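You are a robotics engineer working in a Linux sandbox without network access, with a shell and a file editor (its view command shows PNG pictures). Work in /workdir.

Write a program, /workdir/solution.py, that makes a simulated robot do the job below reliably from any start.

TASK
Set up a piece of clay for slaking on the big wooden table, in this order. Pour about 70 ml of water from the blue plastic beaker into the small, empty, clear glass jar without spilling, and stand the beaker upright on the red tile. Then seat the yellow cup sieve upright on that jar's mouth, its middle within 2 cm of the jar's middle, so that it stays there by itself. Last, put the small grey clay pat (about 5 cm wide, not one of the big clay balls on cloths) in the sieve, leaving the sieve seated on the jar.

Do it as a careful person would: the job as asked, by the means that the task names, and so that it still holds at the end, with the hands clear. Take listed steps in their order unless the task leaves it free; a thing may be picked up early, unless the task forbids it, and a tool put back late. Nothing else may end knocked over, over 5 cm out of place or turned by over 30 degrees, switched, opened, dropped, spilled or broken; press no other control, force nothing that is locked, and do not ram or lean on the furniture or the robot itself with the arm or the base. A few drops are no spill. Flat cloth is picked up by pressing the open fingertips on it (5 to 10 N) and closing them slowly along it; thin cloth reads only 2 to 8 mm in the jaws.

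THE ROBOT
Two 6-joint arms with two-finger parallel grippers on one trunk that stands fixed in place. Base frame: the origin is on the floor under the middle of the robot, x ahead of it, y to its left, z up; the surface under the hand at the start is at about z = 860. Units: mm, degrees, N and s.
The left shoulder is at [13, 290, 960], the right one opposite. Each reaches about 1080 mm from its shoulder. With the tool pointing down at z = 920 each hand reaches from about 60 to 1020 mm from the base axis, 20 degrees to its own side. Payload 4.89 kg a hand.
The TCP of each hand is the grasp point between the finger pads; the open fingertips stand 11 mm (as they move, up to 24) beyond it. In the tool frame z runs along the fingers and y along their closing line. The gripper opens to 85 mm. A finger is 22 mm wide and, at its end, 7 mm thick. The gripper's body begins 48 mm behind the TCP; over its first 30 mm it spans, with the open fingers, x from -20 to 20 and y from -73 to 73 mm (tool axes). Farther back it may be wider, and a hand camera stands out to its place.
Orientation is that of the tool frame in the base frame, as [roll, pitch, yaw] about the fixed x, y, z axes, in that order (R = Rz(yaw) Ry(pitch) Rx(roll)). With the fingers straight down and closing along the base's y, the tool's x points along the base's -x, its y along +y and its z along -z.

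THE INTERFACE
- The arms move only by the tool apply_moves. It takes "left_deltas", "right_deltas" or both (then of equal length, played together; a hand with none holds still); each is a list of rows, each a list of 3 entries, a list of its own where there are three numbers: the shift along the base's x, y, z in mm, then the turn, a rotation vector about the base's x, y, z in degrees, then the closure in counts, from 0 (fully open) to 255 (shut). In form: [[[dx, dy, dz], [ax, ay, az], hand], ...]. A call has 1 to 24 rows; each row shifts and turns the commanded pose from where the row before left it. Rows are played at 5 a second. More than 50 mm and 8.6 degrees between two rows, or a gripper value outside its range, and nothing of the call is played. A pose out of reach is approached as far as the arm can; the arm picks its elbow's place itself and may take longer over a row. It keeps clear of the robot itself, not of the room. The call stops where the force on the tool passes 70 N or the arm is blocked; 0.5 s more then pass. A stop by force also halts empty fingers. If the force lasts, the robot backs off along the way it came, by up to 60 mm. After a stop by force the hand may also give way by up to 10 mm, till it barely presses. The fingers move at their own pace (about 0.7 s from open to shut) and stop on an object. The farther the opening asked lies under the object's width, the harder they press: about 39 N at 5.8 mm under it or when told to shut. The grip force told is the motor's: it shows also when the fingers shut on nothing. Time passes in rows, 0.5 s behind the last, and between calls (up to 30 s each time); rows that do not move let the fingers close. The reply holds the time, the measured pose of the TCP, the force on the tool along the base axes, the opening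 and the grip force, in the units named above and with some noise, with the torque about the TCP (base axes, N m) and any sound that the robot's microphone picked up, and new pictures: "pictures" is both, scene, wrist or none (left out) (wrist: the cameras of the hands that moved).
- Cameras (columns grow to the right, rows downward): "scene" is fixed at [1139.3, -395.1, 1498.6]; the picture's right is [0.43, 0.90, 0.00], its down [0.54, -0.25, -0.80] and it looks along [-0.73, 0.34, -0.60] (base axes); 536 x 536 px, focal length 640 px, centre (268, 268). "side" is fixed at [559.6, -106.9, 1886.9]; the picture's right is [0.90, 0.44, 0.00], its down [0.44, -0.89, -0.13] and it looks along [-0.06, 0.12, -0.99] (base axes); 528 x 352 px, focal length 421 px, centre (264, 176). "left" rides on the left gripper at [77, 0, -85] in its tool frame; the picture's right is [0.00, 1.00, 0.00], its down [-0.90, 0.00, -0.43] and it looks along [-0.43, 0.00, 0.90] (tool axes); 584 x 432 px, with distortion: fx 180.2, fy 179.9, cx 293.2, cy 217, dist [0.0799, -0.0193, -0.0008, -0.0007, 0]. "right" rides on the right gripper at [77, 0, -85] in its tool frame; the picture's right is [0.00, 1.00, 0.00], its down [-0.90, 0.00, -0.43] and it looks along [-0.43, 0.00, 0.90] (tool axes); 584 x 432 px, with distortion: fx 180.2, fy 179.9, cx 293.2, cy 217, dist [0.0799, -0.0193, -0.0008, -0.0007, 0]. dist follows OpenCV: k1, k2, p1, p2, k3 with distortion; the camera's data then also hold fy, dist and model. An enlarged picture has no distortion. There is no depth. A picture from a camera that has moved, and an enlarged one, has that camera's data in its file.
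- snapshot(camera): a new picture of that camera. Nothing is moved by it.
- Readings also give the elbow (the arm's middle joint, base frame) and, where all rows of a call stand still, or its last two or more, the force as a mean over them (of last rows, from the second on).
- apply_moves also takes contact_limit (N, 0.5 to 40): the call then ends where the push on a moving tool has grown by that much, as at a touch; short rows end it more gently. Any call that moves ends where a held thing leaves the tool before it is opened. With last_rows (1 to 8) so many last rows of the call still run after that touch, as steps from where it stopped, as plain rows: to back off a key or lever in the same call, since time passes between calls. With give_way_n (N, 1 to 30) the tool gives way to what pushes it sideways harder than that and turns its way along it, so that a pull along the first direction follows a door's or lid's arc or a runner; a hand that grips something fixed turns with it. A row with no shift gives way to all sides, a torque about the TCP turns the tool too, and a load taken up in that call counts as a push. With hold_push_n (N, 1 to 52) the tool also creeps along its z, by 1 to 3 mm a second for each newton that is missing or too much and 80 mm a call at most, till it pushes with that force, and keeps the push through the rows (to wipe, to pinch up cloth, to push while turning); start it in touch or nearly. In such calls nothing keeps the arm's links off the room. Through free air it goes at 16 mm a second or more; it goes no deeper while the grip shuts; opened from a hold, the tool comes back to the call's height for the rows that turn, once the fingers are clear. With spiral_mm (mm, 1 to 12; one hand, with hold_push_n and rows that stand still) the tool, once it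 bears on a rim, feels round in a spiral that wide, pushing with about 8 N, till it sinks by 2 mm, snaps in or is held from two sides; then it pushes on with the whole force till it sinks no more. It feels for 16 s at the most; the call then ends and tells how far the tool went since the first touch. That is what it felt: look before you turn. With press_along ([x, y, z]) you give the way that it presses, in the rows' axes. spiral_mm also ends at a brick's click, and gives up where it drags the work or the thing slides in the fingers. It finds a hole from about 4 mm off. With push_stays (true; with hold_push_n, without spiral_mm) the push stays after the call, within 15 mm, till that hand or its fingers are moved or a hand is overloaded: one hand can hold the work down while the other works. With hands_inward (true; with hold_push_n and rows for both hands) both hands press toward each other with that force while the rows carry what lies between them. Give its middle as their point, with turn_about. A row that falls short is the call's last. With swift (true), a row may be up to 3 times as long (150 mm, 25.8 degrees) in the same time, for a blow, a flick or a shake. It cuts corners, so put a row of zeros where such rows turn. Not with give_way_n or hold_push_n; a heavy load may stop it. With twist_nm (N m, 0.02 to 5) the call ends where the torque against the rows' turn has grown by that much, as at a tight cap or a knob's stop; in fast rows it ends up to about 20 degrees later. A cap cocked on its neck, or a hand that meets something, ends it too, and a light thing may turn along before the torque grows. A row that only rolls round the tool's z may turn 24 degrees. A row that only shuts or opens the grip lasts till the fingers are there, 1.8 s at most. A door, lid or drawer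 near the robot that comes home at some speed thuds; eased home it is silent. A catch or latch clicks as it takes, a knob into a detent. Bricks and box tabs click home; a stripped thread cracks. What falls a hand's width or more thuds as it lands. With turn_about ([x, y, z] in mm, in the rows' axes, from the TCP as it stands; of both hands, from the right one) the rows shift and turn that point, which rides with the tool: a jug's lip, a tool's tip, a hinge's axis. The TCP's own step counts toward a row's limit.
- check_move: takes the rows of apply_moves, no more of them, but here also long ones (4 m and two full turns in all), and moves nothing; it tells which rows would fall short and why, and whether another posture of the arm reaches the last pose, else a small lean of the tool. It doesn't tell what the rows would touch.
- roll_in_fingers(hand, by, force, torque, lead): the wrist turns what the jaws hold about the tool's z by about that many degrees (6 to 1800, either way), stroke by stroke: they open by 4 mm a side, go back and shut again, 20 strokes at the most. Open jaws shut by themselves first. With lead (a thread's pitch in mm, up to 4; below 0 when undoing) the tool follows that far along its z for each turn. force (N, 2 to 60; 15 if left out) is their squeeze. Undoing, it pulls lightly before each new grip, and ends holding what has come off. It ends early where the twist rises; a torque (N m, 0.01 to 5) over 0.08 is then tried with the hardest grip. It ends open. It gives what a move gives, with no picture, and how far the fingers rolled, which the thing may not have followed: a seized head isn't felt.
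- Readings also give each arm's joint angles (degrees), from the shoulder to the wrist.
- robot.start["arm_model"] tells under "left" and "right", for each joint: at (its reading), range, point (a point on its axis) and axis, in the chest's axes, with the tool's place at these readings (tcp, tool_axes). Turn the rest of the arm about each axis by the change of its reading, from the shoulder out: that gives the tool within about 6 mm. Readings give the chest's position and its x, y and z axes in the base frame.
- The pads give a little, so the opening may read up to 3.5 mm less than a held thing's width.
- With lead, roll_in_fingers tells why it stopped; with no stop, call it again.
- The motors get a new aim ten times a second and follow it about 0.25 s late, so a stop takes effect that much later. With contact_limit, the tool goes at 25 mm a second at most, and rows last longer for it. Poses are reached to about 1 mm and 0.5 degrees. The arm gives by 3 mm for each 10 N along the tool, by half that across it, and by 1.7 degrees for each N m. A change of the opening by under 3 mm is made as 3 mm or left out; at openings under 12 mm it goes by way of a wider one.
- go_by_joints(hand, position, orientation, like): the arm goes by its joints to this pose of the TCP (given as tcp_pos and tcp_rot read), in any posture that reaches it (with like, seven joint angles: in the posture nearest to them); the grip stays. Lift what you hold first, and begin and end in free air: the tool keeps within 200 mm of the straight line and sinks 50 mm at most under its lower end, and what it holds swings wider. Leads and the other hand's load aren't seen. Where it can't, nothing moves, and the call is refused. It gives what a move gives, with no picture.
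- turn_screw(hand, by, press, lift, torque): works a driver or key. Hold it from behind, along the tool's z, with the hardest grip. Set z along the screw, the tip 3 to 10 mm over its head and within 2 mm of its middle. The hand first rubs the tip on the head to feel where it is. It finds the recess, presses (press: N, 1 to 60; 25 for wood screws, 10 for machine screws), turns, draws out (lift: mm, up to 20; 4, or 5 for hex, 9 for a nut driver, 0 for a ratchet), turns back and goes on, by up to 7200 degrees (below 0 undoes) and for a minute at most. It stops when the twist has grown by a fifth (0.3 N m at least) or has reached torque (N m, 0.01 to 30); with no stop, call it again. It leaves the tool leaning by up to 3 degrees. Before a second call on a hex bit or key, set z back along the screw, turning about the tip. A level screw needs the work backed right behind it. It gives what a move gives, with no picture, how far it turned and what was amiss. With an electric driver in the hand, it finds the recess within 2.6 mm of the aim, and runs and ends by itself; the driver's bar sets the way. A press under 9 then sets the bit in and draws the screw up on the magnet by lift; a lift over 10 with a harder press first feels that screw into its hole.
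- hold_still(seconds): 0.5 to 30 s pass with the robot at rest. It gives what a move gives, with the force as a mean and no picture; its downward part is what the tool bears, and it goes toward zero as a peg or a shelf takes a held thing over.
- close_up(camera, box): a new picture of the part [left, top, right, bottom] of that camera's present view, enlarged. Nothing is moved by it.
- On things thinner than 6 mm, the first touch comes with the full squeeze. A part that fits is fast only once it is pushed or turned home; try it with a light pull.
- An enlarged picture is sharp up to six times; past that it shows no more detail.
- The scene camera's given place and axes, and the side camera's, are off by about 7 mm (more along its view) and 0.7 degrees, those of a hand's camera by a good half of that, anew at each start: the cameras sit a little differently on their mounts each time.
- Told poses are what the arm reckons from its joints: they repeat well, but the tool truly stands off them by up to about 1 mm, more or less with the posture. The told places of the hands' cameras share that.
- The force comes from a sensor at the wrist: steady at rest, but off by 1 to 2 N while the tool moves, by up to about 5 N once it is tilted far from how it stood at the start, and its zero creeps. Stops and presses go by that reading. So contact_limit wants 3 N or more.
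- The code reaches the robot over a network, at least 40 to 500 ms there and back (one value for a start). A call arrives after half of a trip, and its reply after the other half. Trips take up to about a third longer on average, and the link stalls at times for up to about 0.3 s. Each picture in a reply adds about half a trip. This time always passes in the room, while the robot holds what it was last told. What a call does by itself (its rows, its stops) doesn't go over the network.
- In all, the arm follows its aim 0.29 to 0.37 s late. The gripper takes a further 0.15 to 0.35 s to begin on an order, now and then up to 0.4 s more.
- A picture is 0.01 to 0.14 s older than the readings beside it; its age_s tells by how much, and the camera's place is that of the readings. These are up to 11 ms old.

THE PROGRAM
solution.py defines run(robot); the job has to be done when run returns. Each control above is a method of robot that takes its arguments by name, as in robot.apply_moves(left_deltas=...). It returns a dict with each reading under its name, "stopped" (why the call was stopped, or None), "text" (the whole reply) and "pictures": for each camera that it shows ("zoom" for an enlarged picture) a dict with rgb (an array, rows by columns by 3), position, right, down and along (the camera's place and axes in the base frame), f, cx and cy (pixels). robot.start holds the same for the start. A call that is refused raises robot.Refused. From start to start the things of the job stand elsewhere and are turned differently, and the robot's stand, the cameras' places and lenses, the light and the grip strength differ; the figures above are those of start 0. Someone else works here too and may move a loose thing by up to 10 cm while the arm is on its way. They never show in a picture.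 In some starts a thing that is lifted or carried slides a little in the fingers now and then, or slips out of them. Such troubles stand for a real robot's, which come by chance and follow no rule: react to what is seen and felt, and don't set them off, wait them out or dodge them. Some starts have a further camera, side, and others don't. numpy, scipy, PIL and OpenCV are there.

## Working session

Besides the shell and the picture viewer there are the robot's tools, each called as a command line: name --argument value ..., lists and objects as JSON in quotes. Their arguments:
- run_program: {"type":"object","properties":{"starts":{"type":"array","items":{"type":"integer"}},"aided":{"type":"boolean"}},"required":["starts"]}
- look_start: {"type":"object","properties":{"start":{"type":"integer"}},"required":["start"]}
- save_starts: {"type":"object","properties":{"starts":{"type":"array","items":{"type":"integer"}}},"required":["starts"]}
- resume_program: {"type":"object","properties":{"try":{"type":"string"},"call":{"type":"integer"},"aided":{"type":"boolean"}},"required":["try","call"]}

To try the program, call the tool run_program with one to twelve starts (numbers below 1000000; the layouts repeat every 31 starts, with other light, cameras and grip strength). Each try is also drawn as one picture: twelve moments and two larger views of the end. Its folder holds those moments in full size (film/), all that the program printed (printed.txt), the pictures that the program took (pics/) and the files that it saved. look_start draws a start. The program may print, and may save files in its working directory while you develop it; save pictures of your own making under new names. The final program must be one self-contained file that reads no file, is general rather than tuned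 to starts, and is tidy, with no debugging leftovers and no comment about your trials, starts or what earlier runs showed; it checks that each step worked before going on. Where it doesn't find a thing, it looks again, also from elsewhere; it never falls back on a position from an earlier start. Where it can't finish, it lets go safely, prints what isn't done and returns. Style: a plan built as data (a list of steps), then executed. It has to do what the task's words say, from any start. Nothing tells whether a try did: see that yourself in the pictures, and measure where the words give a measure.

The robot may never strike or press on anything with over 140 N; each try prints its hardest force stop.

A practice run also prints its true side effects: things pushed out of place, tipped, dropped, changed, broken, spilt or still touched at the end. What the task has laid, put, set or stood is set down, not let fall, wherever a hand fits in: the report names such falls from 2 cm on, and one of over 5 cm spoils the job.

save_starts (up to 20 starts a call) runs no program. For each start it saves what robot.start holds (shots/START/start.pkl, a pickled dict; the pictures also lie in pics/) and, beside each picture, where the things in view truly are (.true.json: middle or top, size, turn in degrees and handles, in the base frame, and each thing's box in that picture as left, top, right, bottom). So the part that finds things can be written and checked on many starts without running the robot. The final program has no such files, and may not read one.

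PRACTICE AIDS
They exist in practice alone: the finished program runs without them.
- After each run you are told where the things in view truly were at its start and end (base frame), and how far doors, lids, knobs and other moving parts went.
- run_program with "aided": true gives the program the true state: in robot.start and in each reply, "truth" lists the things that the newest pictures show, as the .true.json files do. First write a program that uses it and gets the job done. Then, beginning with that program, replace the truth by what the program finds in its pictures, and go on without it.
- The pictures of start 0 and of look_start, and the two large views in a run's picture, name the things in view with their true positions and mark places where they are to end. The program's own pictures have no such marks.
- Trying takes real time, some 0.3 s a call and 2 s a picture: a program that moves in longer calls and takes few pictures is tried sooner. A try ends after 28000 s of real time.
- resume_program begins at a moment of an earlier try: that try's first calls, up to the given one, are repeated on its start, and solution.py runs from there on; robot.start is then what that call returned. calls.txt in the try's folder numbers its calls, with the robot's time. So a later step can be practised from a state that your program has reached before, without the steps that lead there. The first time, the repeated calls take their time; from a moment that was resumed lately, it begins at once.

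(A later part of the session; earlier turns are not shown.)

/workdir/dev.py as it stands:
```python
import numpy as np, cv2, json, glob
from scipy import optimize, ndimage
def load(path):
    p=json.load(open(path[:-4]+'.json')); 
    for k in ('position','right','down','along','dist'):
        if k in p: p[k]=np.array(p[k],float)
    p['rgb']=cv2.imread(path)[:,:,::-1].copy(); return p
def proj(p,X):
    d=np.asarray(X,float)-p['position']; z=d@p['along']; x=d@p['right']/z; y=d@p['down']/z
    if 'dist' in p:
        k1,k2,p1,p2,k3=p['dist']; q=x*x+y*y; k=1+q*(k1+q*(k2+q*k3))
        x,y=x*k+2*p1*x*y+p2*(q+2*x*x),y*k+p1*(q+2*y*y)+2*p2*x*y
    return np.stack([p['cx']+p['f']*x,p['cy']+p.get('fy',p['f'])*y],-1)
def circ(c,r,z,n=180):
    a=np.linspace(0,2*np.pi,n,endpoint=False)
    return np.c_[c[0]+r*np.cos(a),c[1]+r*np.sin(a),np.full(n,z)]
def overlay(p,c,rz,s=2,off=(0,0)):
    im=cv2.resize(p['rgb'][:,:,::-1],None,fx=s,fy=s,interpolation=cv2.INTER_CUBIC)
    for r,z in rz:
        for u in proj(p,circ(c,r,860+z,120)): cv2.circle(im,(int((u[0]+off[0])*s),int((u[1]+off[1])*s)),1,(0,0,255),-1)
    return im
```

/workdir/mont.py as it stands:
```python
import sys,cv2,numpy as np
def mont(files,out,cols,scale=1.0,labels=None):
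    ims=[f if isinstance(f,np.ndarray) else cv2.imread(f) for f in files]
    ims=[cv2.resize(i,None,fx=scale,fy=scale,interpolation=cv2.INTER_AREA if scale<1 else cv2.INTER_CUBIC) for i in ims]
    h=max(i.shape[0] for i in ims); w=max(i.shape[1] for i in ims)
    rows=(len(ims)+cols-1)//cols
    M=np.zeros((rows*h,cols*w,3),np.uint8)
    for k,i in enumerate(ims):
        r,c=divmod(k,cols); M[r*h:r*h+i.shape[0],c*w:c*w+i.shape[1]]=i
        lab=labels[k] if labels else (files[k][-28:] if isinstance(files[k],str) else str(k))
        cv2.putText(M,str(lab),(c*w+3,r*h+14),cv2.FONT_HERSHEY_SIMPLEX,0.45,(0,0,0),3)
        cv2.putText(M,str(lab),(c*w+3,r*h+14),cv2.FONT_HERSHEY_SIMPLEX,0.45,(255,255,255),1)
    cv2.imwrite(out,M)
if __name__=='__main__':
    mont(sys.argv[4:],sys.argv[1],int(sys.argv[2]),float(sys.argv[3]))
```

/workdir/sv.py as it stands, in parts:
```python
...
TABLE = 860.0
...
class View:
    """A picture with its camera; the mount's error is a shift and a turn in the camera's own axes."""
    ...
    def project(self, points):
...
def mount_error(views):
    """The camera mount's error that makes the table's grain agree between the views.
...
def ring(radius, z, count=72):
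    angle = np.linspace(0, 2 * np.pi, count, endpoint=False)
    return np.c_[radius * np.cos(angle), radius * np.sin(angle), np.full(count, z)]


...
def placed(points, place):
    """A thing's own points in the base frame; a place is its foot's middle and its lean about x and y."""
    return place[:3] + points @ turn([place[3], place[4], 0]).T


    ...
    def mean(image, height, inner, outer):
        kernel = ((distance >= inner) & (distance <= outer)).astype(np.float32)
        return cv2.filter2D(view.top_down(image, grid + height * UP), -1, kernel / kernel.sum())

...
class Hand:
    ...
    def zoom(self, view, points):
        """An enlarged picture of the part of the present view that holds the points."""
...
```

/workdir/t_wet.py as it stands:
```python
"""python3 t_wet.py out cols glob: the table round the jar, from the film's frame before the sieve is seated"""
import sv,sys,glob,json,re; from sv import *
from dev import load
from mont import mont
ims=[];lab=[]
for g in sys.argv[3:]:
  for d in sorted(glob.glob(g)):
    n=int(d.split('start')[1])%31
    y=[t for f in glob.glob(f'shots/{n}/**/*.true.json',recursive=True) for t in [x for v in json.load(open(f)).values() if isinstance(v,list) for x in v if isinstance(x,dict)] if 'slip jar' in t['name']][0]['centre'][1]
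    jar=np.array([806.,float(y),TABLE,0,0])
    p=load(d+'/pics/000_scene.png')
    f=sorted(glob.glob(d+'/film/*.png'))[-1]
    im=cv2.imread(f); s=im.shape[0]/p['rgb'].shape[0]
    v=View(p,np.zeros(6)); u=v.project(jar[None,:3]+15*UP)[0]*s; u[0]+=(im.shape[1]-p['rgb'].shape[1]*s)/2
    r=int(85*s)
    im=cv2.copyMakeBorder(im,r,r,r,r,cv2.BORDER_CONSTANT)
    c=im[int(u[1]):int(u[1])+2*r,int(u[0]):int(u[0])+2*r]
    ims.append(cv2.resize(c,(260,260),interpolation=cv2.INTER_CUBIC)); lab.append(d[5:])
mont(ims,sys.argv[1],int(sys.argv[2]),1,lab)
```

View /tmp/end28.png

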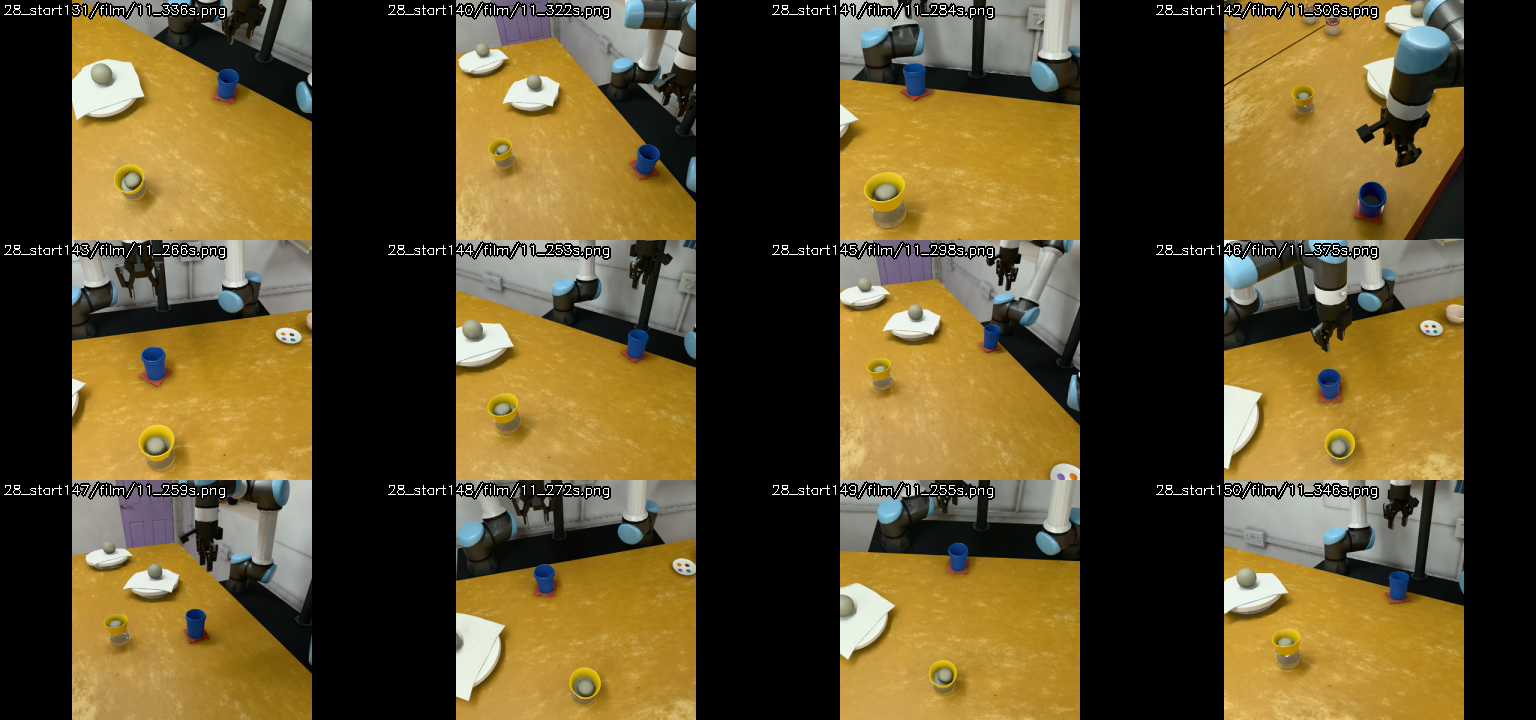

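View /tmp/wet28.png

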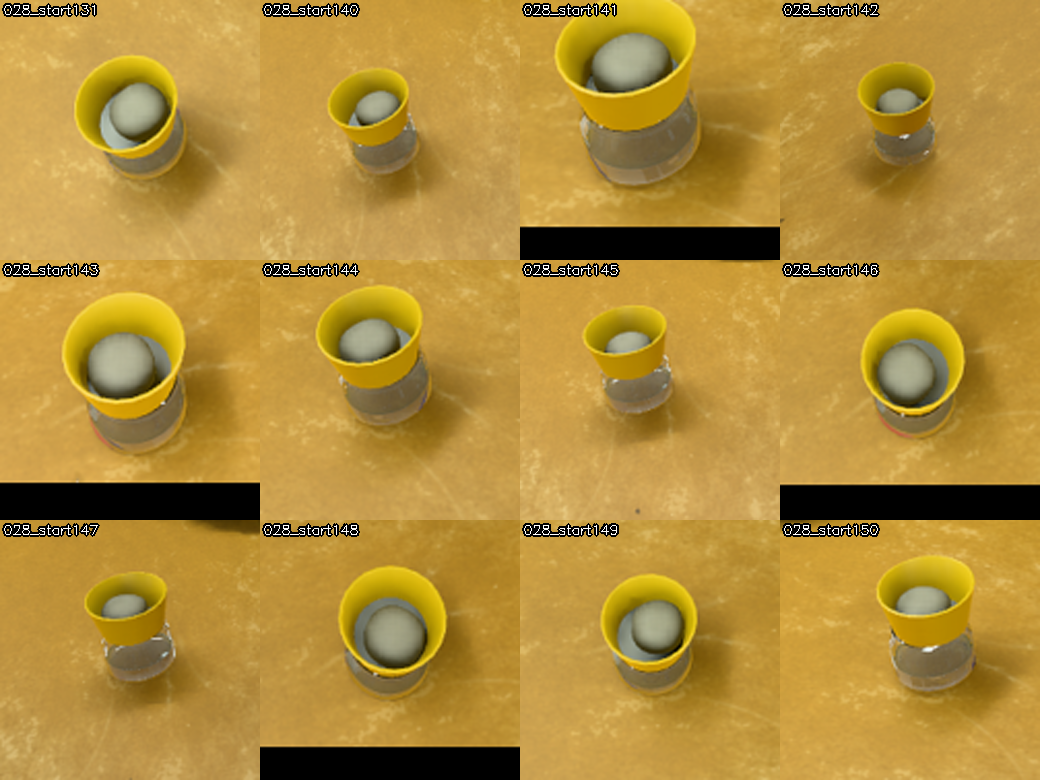

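View /tmp/jar28.png

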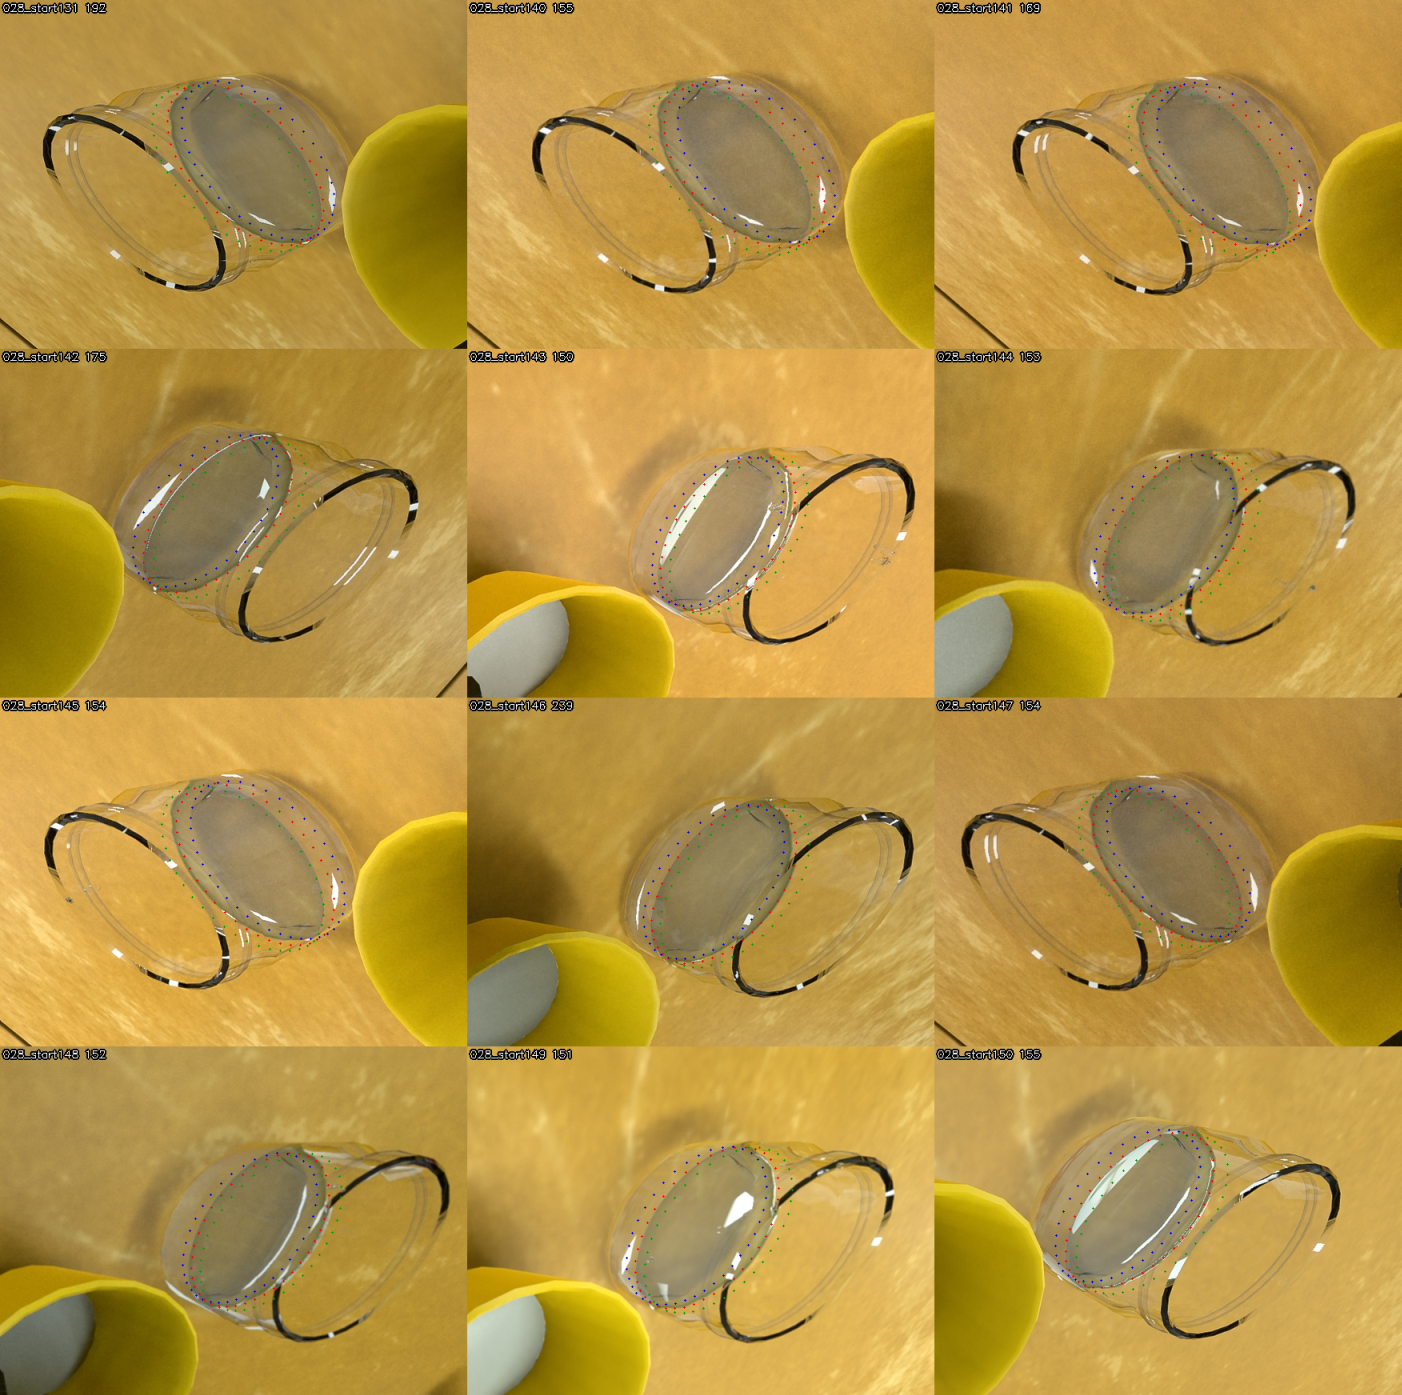

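run_program --starts '[151,152,153,154,155,156,157,158,159,160,161,163]'

```text
start 151: the program ran to its end; ended at 280 s after 203 calls; force stops 0; side effects: none; picture: runs/029_start151/film.png
truly, at the start (base frame, mm): empty casting beaker middle [682.0, -133.0, 910.0], turned 79.0 degrees; slip jar middle [806.0, -15.0, 889.0], turned 180.0 degrees; glazed tile middle [299.0, -78.0, 864.0], turned 50.0 degrees; cup sieve middle [450.0, 200.0, 883.0], turned 180.0 degrees; clay pat middle [429.0, -44.0, 874.0], turned -127.0 degrees; clay ball middle [561.0, -414.0, 958.0]; calico cloth middle [569.0, -410.0, 921.0], its own corners [[753.0, -359.0, 911.0], [518.0, -231.0, 915.0], [406.0, -452.0, 882.0], [622.0, -566.0, 876.0]], 100% lying open; window side turntable plate middle [578.0, -394.0, 911.0], turned to 0.0 degrees (shut 0.0, open 360.0); window side turntable middle [578.0, -394.0, 879.0], turned 180.0 degrees
truly, at the end (base frame, mm): empty casting beaker middle [299.0, -78.0, 919.0], turned 154.0 degrees; slip jar middle [806.0, -15.0, 889.0], turned 180.0 degrees; glazed tile middle [299.0, -78.0, 864.0], turned 50.0 degrees; cup sieve middle [807.0, -12.0, 941.0], turned 33.0 degrees; clay pat middle [808.0, -18.0, 936.0], turned 141.0 degrees; paint palette middle [370.0, 600.0, 867.0], turned -156.0 degrees; bisque bowl middle [350.0, 750.0, 891.0], turned 160.0 degrees
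truly, parts that move: window side turntable plate turns from 0 (shut) to 360 (open) degrees: 0 at the start, 0 to 0 on the way, 0 at the end
About 68 ml have gone into the jar.
All steps are done.

start 152: the program ran to its end; ended at 301 s after 218 calls; force stops 0; side effects: none; picture: runs/029_start152/film.png
truly, at the start (base frame, mm): empty casting beaker middle [438.0, 80.0, 910.0], turned -73.0 degrees; slip jar middle [806.0, -15.0, 889.0], turned 180.0 degrees; glazed tile middle [320.0, -139.0, 864.0], turned -145.0 degrees; cup sieve middle [450.0, 200.0, 883.0], turned 180.0 degrees; clay pat middle [691.0, 74.0, 874.0], turned 14.0 degrees; clay ball middle [561.0, -414.0, 958.0]; window side turntable plate middle [578.0, -394.0, 911.0], turned to 0.0 degrees (shut 0.0, open 360.0); calico cloth middle [570.0, -410.0, 921.0], its own corners [[753.0, -359.0, 911.0], [518.0, -231.0, 915.0], [406.0, -452.0, 882.0], [622.0, -566.0, 876.0]], 100% lying open; window side turntable middle [578.0, -394.0, 879.0], turned -180.0 degrees
truly, at the end (base frame, mm): empty casting beaker middle [320.0, -140.0, 919.0], turned -75.0 degrees; slip jar middle [806.0, -15.0, 889.0], turned 180.0 degrees; glazed tile middle [320.0, -139.0, 864.0], turned -145.0 degrees; cup sieve middle [808.0, -13.0, 941.0], turned -67.0 degrees; clay pat middle [814.0, -13.0, 936.0], turned 70.0 degrees; paint palette middle [370.0, 600.0, 867.0], turned -156.0 degrees; bisque bowl middle [350.0, 750.0, 891.0], turned 160.0 degrees; clay ball middle [561.0, -414.0, 958.0]
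truly, parts that move: window side turntable plate turns from 0 (shut) to 360 (open) degrees: 0 at the start, 0 to 0 on the way, 0 at the end
About 72 ml have gone into the jar.
Could not yet stand the beaker on the tile: the beaker has slid in the fingers
All steps are done.

start 153: the program ran to its end; ended at 299 s after 204 calls; force stops 0; side effects: none; picture: runs/029_start153/film.png
truly, at the start (base frame, mm): empty casting beaker middle [672.0, -215.0, 910.0], turned 105.0 degrees; slip jar middle [806.0, -115.0, 889.0], turned 180.0 degrees; glazed tile middle [255.0, 37.0, 864.0], turned -126.0 degrees; cup sieve middle [450.0, 100.0, 883.0], turned 180.0 degrees; clay pat middle [785.0, 173.0, 874.0], turned -26.0 degrees; paint palette middle [370.0, 500.0, 867.0], turned -156.0 degrees
truly, at the end (base frame, mm): empty casting beaker middle [256.0, 36.0, 919.0], turned 76.0 degrees; slip jar middle [806.0, -115.0, 889.0], turned -180.0 degrees; glazed tile middle [255.0, 37.0, 864.0], turned -125.0 degrees; cup sieve middle [807.0, -114.0, 941.0], turned 143.0 degrees; clay pat middle [804.0, -108.0, 936.0], turned -109.0 degrees; bisque bowl middle [350.0, 650.0, 891.0], turned 160.0 degrees; paint palette middle [370.0, 500.0, 867.0], turned -156.0 degrees; paint brush middle [370.0, 760.0, 864.0], turned -171.0 degrees; underglaze pen middle [370.0, 785.0, 864.0], turned 179.0 degrees
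truly, parts that move: window side turntable plate turns from 0 (shut) to 360 (open) degrees: 0 at the start, 0 to 0 on the way, 0 at the end
About 68 ml have gone into the jar.
All steps are done.

start 154: the program ran to its end; ended at 336 s after 202 calls; force stops 0; side effects: none; picture: runs/029_start154/film.png
truly, at the start (base frame, mm): empty casting beaker middle [264.0, -176.0, 910.0], turned -70.0 degrees; slip jar middle [806.0, -15.0, 889.0], turned 180.0 degrees; glazed tile middle [500.0, -22.0, 864.0], turned 117.0 degrees; cup sieve middle [450.0, 200.0, 883.0], turned 180.0 degrees; clay pat middle [664.0, 19.0, 874.0], turned 165.0 degrees; clay ball middle [561.0, -414.0, 958.0]; window side turntable plate middle [578.0, -394.0, 911.0], turned to 0.0 degrees (shut 0.0, open 360.0); calico cloth middle [570.0, -410.0, 921.0], its own corners [[753.0, -359.0, 911.0], [518.0, -231.0, 915.0], [406.0, -452.0, 882.0], [622.0, -566.0, 876.0]], 100% lying open; paint palette middle [370.0, 600.0, 867.0], turned -156.0 degrees
truly, at the end (base frame, mm): empty casting beaker middle [500.0, -22.0, 919.0], turned 75.0 degrees; slip jar middle [806.0, -15.0, 889.0], turned -180.0 degrees; glazed tile middle [500.0, -22.0, 864.0], turned 117.0 degrees; cup sieve middle [803.0, -14.0, 941.0], turned -8.0 degrees; clay pat middle [806.0, -13.0, 936.0], turned 140.0 degrees; paint palette middle [370.0, 600.0, 867.0], turned -156.0 degrees; bisque bowl middle [350.0, 750.0, 891.0], turned 160.0 degrees; clay ball middle [561.0, -414.0, 958.0]
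truly, parts that move: window side turntable plate turns from 0 (shut) to 360 (open) degrees: 0 at the start, 0 to 0 on the way, 0 at the end
About 71 ml have gone into the jar.
All steps are done.

start 155: the program ran to its end; ended at 359 s after 187 calls; force stops 0; side effects: none; picture: runs/029_start155/film.png
truly, at the start (base frame, mm): empty casting beaker middle [579.0, -122.0, 910.0], turned 37.0 degrees; slip jar middle [806.0, -115.0, 889.0], turned 180.0 degrees; glazed tile middle [301.0, -156.0, 864.0], turned 97.0 degrees; cup sieve middle [450.0, 100.0, 883.0], turned 180.0 degrees; clay pat middle [689.0, -61.0, 874.0], turned 157.0 degrees; clay ball middle [561.0, -514.0, 958.0]; window side turntable plate middle [578.0, -494.0, 911.0], turned to 0.0 degrees (shut 0.0, open 360.0); calico cloth middle [569.0, -510.0, 921.0], its own corners [[753.0, -459.0, 911.0], [518.0, -331.0, 915.0], [406.0, -552.0, 882.0], [622.0, -666.0, 876.0]], 100% lying open; window side turntable middle [578.0, -494.0, 879.0], turned 180.0 degrees
truly, at the end (base frame, mm): empty casting beaker middle [301.0, -155.0, 919.0], turned -157.0 degrees; slip jar middle [805.0, -115.0, 889.0], turned -180.0 degrees; glazed tile middle [301.0, -156.0, 864.0], turned 97.0 degrees; cup sieve middle [803.0, -115.0, 941.0], turned -157.0 degrees; clay pat middle [802.0, -118.0, 936.0], turned 152.0 degrees; bisque bowl middle [350.0, 650.0, 891.0], turned 160.0 degrees; paint palette middle [370.0, 500.0, 867.0], turned -156.0 degrees; paint brush middle [370.0, 760.0, 864.0], turned -171.0 degrees; underglaze pen middle [370.0, 785.0, 864.0], turned 179.0 degrees
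truly, parts that move: window side turntable plate turns from 0 (shut) to 360 (open) degrees: 0 at the start, 0 to 0 on the way, 0 at the end
About 71 ml have gone into the jar.
All steps are done.

start 156: the program ran to its end; ended at 260 s after 189 calls; force stops 0; side effects: none; picture: runs/029_start156/film.png
truly, at the start (base frame, mm): empty casting beaker middle [399.0, -118.0, 910.0], turned -146.0 degrees; slip jar middle [806.0, -65.0, 889.0], turned 180.0 degrees; glazed tile middle [291.0, 97.0, 864.0], turned 129.0 degrees; cup sieve middle [450.0, 150.0, 883.0], turned 180.0 degrees; clay pat middle [633.0, 146.0, 874.0], turned 175.0 degrees; paint palette middle [370.0, 550.0, 867.0], turned -156.0 degrees
truly, at the end (base frame, mm): empty casting beaker middle [291.0, 98.0, 919.0], turned -71.0 degrees; slip jar middle [806.0, -65.0, 889.0], turned -180.0 degrees; glazed tile middle [291.0, 97.0, 864.0], turned 129.0 degrees; cup sieve middle [805.0, -64.0, 941.0], turned 1.0 degrees; clay pat middle [800.0, -59.0, 936.0], turned -67.0 degrees; bisque bowl middle [350.0, 700.0, 891.0], turned 160.0 degrees; paint palette middle [370.0, 550.0, 867.0], turned -156.0 degrees; paint brush middle [370.0, 810.0, 864.0], turned -171.0 degrees; underglaze pen middle [370.0, 835.0, 864.0], turned 179.0 degrees
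truly, parts that move: window side turntable plate turns from 0 (shut) to 360 (open) degrees: 0 at the start, 0 to 0 on the way, 0 at the end
About 69 ml have gone into the jar.
All steps are done.

start 157: the program ran to its end; ended at 266 s after 202 calls; force stops 0; side effects: none; picture: runs/029_start157/film.png
truly, at the start (base frame, mm): empty casting beaker middle [561.0, -106.0, 910.0], turned 96.0 degrees; slip jar middle [806.0, -115.0, 889.0], turned 180.0 degrees; glazed tile middle [384.0, -110.0, 864.0], turned 127.0 degrees; cup sieve middle [450.0, 100.0, 883.0], turned 180.0 degrees; clay pat middle [563.0, 114.0, 874.0], turned -28.0 degrees; clay ball middle [561.0, -514.0, 958.0]; window side turntable plate middle [578.0, -494.0, 911.0], turned to 0.0 degrees (shut 0.0, open 360.0); calico cloth middle [569.0, -510.0, 921.0], its own corners [[753.0, -459.0, 911.0], [518.0, -331.0, 915.0], [406.0, -552.0, 882.0], [622.0, -666.0, 876.0]], 100% lying open; window side turntable middle [578.0, -494.0, 879.0], turned 180.0 degrees
truly, at the end (base frame, mm): empty casting beaker middle [384.0, -110.0, 919.0], turned -98.0 degrees; slip jar middle [806.0, -115.0, 889.0], turned 180.0 degrees; glazed tile middle [384.0, -110.0, 864.0], turned 127.0 degrees; cup sieve middle [810.0, -116.0, 941.0], turned 127.0 degrees; clay pat middle [812.0, -114.0, 936.0], turned -125.0 degrees; bisque bowl middle [350.0, 650.0, 891.0], turned 160.0 degrees; paint palette middle [370.0, 500.0, 867.0], turned -156.0 degrees; paint brush middle [370.0, 760.0, 864.0], turned -171.0 degrees; underglaze pen middle [370.0, 785.0, 864.0], turned 179.0 degrees
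truly, parts that move: window side turntable plate turns from 0 (shut) to 360 (open) degrees: 0 at the start, 0 to 0 on the way, 0 at the end
About 72 ml have gone into the jar.
All steps are done.

start 158: the program ran to its end; ended at 274 s after 214 calls; force stops 0; side effects: none; picture: runs/029_start158/film.png
truly, at the start (base frame, mm): empty casting beaker middle [494.0, -132.0, 910.0], turned 85.0 degrees; slip jar middle [806.0, -65.0, 889.0], turned 180.0 degrees; glazed tile middle [231.0, 27.0, 864.0], turned -156.0 degrees; cup sieve middle [450.0, 150.0, 883.0], turned 180.0 degrees; clay pat middle [699.0, 107.0, 874.0], turned 13.0 degrees; clay ball middle [561.0, -464.0, 958.0]; window side turntable plate middle [578.0, -444.0, 911.0], turned to 0.0 degrees (shut 0.0, open 360.0); calico cloth middle [570.0, -460.0, 921.0], its own corners [[753.0, -409.0, 911.0], [518.0, -281.0, 915.0], [406.0, -502.0, 882.0], [622.0, -616.0, 876.0]], 100% lying open
truly, at the end (base frame, mm): empty casting beaker middle [231.0, 28.0, 919.0], turned 80.0 degrees; slip jar middle [806.0, -65.0, 889.0], turned 180.0 degrees; glazed tile middle [231.0, 27.0, 864.0], turned -156.0 degrees; cup sieve middle [803.0, -66.0, 941.0], turned -146.0 degrees; clay pat middle [802.0, -73.0, 936.0], turned -19.0 degrees; bisque bowl middle [350.0, 700.0, 891.0], turned 160.0 degrees; paint palette middle [370.0, 550.0, 867.0], turned -156.0 degrees; paint brush middle [370.0, 810.0, 864.0], turned -171.0 degrees; underglaze pen middle [370.0, 835.0, 864.0], turned 179.0 degrees
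truly, parts that move: window side turntable plate turns from 0 (shut) to 360 (open) degrees: 0 at the start, 0 to 0 on the way, 0 at the end
About 69 ml have gone into the jar.
All steps are done.

start 159: the program ran to its end; ended at 283 s after 189 calls; force stops 0; side effects: none; picture: runs/029_start159/film.png
truly, at the start (base frame, mm): empty casting beaker middle [604.0, -108.0, 910.0], turned 4.0 degrees; slip jar middle [806.0, -115.0, 889.0], turned 180.0 degrees; glazed tile middle [335.0, 131.0, 864.0], turned -164.0 degrees; cup sieve middle [450.0, 100.0, 883.0], turned 180.0 degrees; clay pat middle [545.0, -1.0, 874.0], turned 64.0 degrees; clay ball middle [561.0, -514.0, 958.0]; window side turntable plate middle [578.0, -494.0, 911.0], turned to 0.0 degrees (shut 0.0, open 360.0); calico cloth middle [569.0, -510.0, 921.0], its own corners [[753.0, -459.0, 911.0], [518.0, -331.0, 915.0], [406.0, -552.0, 882.0], [622.0, -666.0, 876.0]], 100% lying open; window side turntable middle [578.0, -494.0, 879.0], turned 180.0 degrees
truly, at the end (base frame, mm): empty casting beaker middle [335.0, 130.0, 919.0], turned -11.0 degrees; slip jar middle [806.0, -115.0, 889.0], turned 180.0 degrees; glazed tile middle [335.0, 131.0, 864.0], turned -164.0 degrees; cup sieve middle [806.0, -117.0, 941.0], turned -51.0 degrees; clay pat middle [812.0, -122.0, 936.0], turned -49.0 degrees; bisque bowl middle [350.0, 650.0, 891.0], turned 160.0 degrees; paint palette middle [370.0, 500.0, 867.0], turned -156.0 degrees; paint brush middle [370.0, 760.0, 864.0], turned -171.0 degrees; underglaze pen middle [370.0, 785.0, 864.0], turned 179.0 degrees
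truly, parts that move: window side turntable plate turns from 0 (shut) to 360 (open) degrees: 0 at the start, 0 to 0 on the way, 0 at the end
About 70 ml have gone into the jar.
All steps are done.

start 160: the program ran to its end; ended at 249 s after 186 calls; force stops 0; side effects: none; picture: runs/029_start160/film.png
truly, at the start (base frame, mm): empty casting beaker middle [659.0, -215.0, 910.0], turned 30.0 degrees; slip jar middle [806.0, -115.0, 889.0], turned 180.0 degrees; glazed tile middle [257.0, 77.0, 864.0], turned -90.0 degrees; cup sieve middle [450.0, 100.0, 883.0], turned 180.0 degrees; clay pat middle [707.0, 117.0, 874.0], turned -53.0 degrees; clay ball middle [561.0, -514.0, 958.0]; window side turntable plate middle [578.0, -494.0, 911.0], turned to 0.0 degrees (shut 0.0, open 360.0); calico cloth middle [569.0, -510.0, 921.0], its own corners [[753.0, -459.0, 911.0], [518.0, -331.0, 915.0], [406.0, -552.0, 882.0], [622.0, -666.0, 876.0]], 100% lying open; window side turntable middle [578.0, -494.0, 879.0], turned 180.0 degrees
truly, at the end (base frame, mm): empty casting beaker middle [258.0, 77.0, 919.0], turned 15.0 degrees; slip jar middle [806.0, -115.0, 889.0], turned 180.0 degrees; glazed tile middle [257.0, 77.0, 864.0], turned -90.0 degrees; cup sieve middle [805.0, -113.0, 941.0], turned -61.0 degrees; clay pat middle [810.0, -116.0, 936.0], turned -52.0 degrees; bisque bowl middle [350.0, 650.0, 891.0], turned 160.0 degrees; paint palette middle [370.0, 500.0, 867.0], turned -156.0 degrees; paint brush middle [370.0, 760.0, 864.0], turned -171.0 degrees; underglaze pen middle [370.0, 785.0, 864.0], turned 179.0 degrees
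truly, parts that move: window side turntable plate turns from 0 (shut) to 360 (open) degrees: 0 at the start, 0 to 0 on the way, 0 at the end
About 65 ml have gone into the jar.
All steps are done.

start 161: the program ran to its end; ended at 290 s after 200 calls; force stops 0; side effects: none; picture: runs/029_start161/film.png
truly, at the start (base frame, mm): empty casting beaker middle [586.0, 5.0, 910.0], turned 23.0 degrees; slip jar middle [806.0, -115.0, 889.0], turned 180.0 degrees; glazed tile middle [290.0, 158.0, 864.0], turned -80.0 degrees; cup sieve middle [450.0, 100.0, 883.0], turned 180.0 degrees; clay pat middle [713.0, 174.0, 874.0], turned 85.0 degrees; paint palette middle [370.0, 500.0, 867.0], turned -156.0 degrees
truly, at the end (base frame, mm): empty casting beaker middle [290.0, 158.0, 919.0], turned 62.0 degrees; slip jar middle [805.0, -115.0, 889.0], turned -180.0 degrees; glazed tile middle [290.0, 158.0, 864.0], turned -80.0 degrees; cup sieve middle [805.0, -117.0, 941.0], turned 69.0 degrees; clay pat middle [804.0, -119.0, 936.0], turned 90.0 degrees; bisque bowl middle [350.0, 650.0, 891.0], turned 160.0 degrees; paint palette middle [370.0, 500.0, 867.0], turned -156.0 degrees; paint brush middle [370.0, 760.0, 864.0], turned -171.0 degrees; underglaze pen middle [370.0, 785.0, 864.0], turned 179.0 degrees
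truly, parts that move: window side turntable plate turns from 0 (shut) to 360 (open) degrees: 0 at the start, 0 to 0 on the way, 0 at the end
About 70 ml have gone into the jar.
All steps are done.

start 163: the program ran to its end; ended at 272 s after 186 calls; force stops 0; side effects: none; picture: runs/029_start163/film.png
truly, at the start (base frame, mm): empty casting beaker middle [509.0, -148.0, 910.0], turned 137.0 degrees; slip jar middle [806.0, -15.0, 889.0], turned 180.0 degrees; glazed tile middle [322.0, 194.0, 864.0], turned 63.0 degrees; cup sieve middle [450.0, 200.0, 883.0], turned 180.0 degrees; clay pat middle [437.0, 19.0, 874.0], turned -147.0 degrees; paint palette middle [370.0, 600.0, 867.0], turned -156.0 degrees
truly, at the end (base frame, mm): empty casting beaker middle [323.0, 193.0, 919.0], turned 45.0 degrees; slip jar middle [806.0, -15.0, 889.0], turned 180.0 degrees; glazed tile middle [322.0, 194.0, 864.0], turned 63.0 degrees; cup sieve middle [806.0, -16.0, 941.0], turned -53.0 degrees; clay pat middle [810.0, -16.0, 936.0], turned -116.0 degrees; paint palette middle [370.0, 600.0, 867.0], turned -156.0 degrees; bisque bowl middle [350.0, 750.0, 891.0], turned 160.0 degrees
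truly, parts that move: window side turntable plate turns from 0 (shut) to 360 (open) degrees: 0 at the start, 0 to 0 on the way, 0 at the end
About 70 ml have gone into the jar.
All steps are done.
```

```bash
cd /workdir && python3 mont.py /tmp/end29.png 4 0.6 $(for d in runs/029_*; do ls $d/film/*.png | tail -1; done) && python3 t_wet.py /tmp/wet29.png 4 'runs/029*' && python3 t_jar.py /tmp/jar29.png 029_start151:-15 029_start152:-15 029_start153:-115 029_start154:-15 029_start155:-115 029_start156:-65 029_start157:-115 029_start158:-65 029_start159:-115 029_start160:-115 029_start161:-115 029_start163:-15 >/dev/null && python3 -c "
import cv2;i=cv2.imread('/tmp/jar29.png');cv2.imwrite('/tmp/jar29.png',cv2.resize(i,None,fx=.8,fy=.8,interpolation=cv2.INTER_AREA))"; md5sum solution.py runs/028_start140/solution.py runs/029_start163/solution.py; grep -n -i -E "truth|open\(|pickle|start [0-9]|trial" solution.py
```

```text
5a18de23f1f13589feb0153f24a519d1  solution.py
5a18de23f1f13589feb0153f24a519d1  runs/028_start140/solution.py
5a18de23f1f13589feb0153f24a519d1  runs/029_start163/solution.py
```

View /tmp/end29.png

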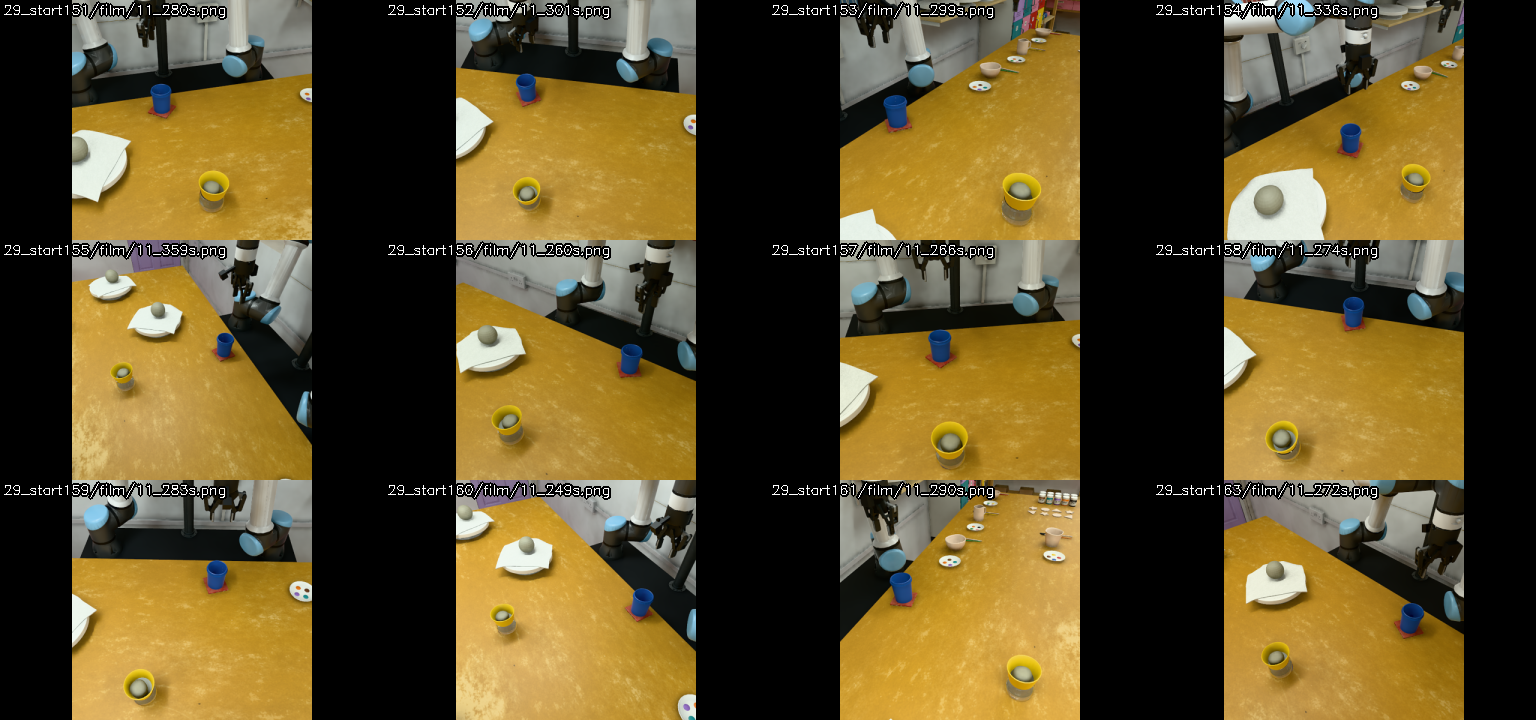

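View /tmp/wet29.png

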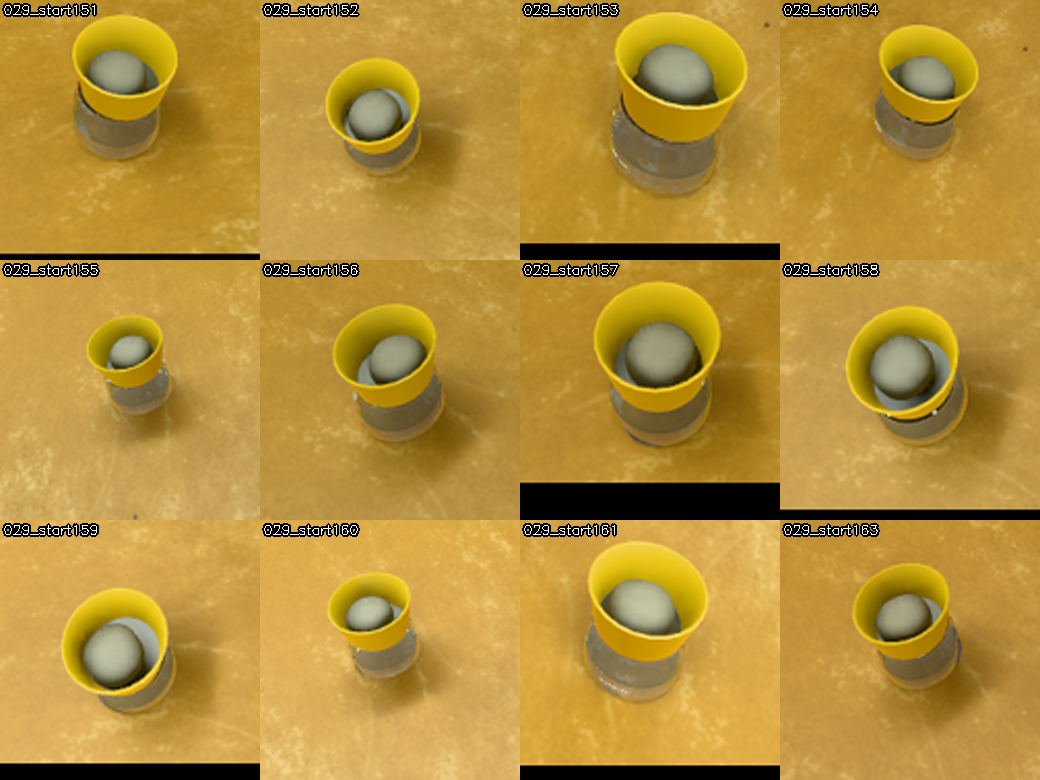

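View /tmp/jar29.png

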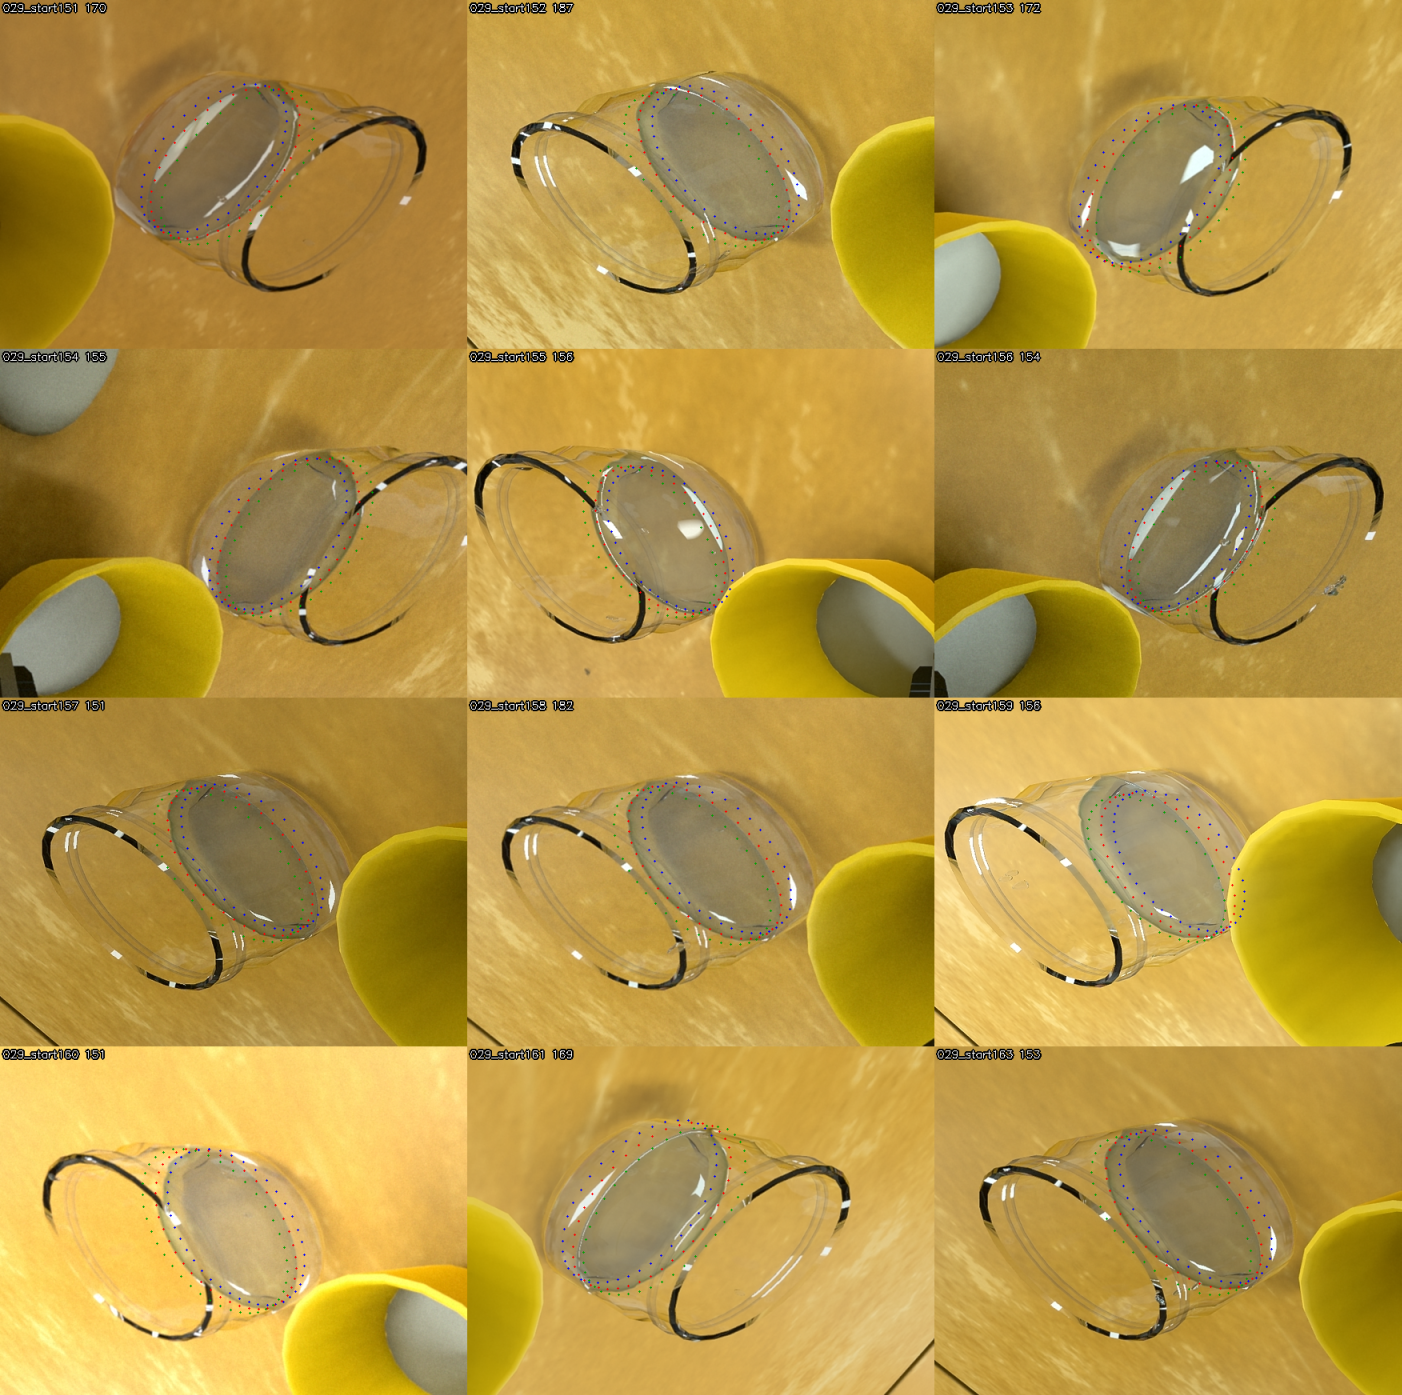

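```bash
cd /workdir && python3 - <<'EOF'
import sv,glob; from sv import *
from dev import load
from mont import mont
ims=[];lab=[]
for d,y,ns in (('runs/029_start159',-115,None),('runs/029_start160',-115,None)):
    mount,_=mount_error([View(load(f),np.zeros(6)) for f in sorted(glob.glob(d+'/pics/*_right.png'))[1:6]])
    jar=np.array([806.,y,TABLE,0,0]); k=0
    for f in sorted(glob.glob(d+'/pics/*zoom.png')):
        if int(f[-12:-9])<140: continue
        v=View(load(f),mount); h,w=v.rgb.shape[:2]
        if np.linalg.norm(v.project(placed(ring(40,30),jar)).mean(0)-[w/2,h/2])>110 or v.position[2]>1070: continue
        im=v.rgb[:,:,::-1].copy()
        for r,z,col in ((34.9,57.5,(255,0,255)),(37,15,(255,0,0)),(37,20,(0,0,255)),(37,25,(0,160,0))):
            for u in v.project(placed(ring(r,z,50),jar)): cv2.circle(im,(int(round(u[0])),int(round(u[1]))),1,col,-1)
        ims.append(im); lab.append(f[5:]); k+=1
        if k==1: break
mont(ims,'/tmp/c.png',2,1.2,lab)
EOF
```

```text
(no output)
```

View /tmp/c.png

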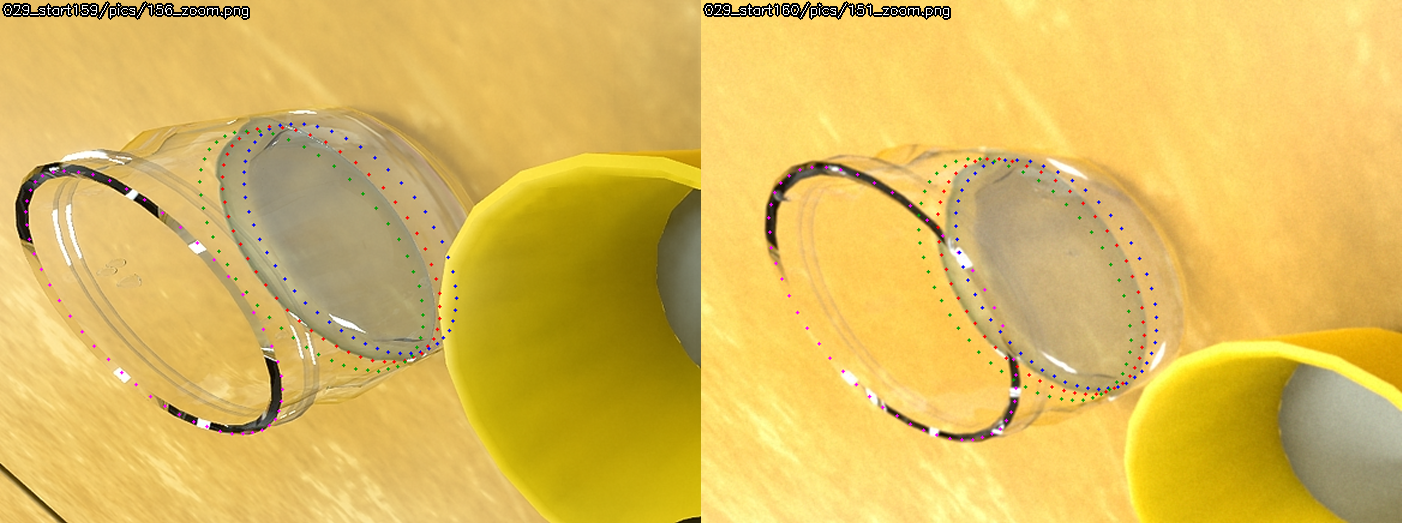

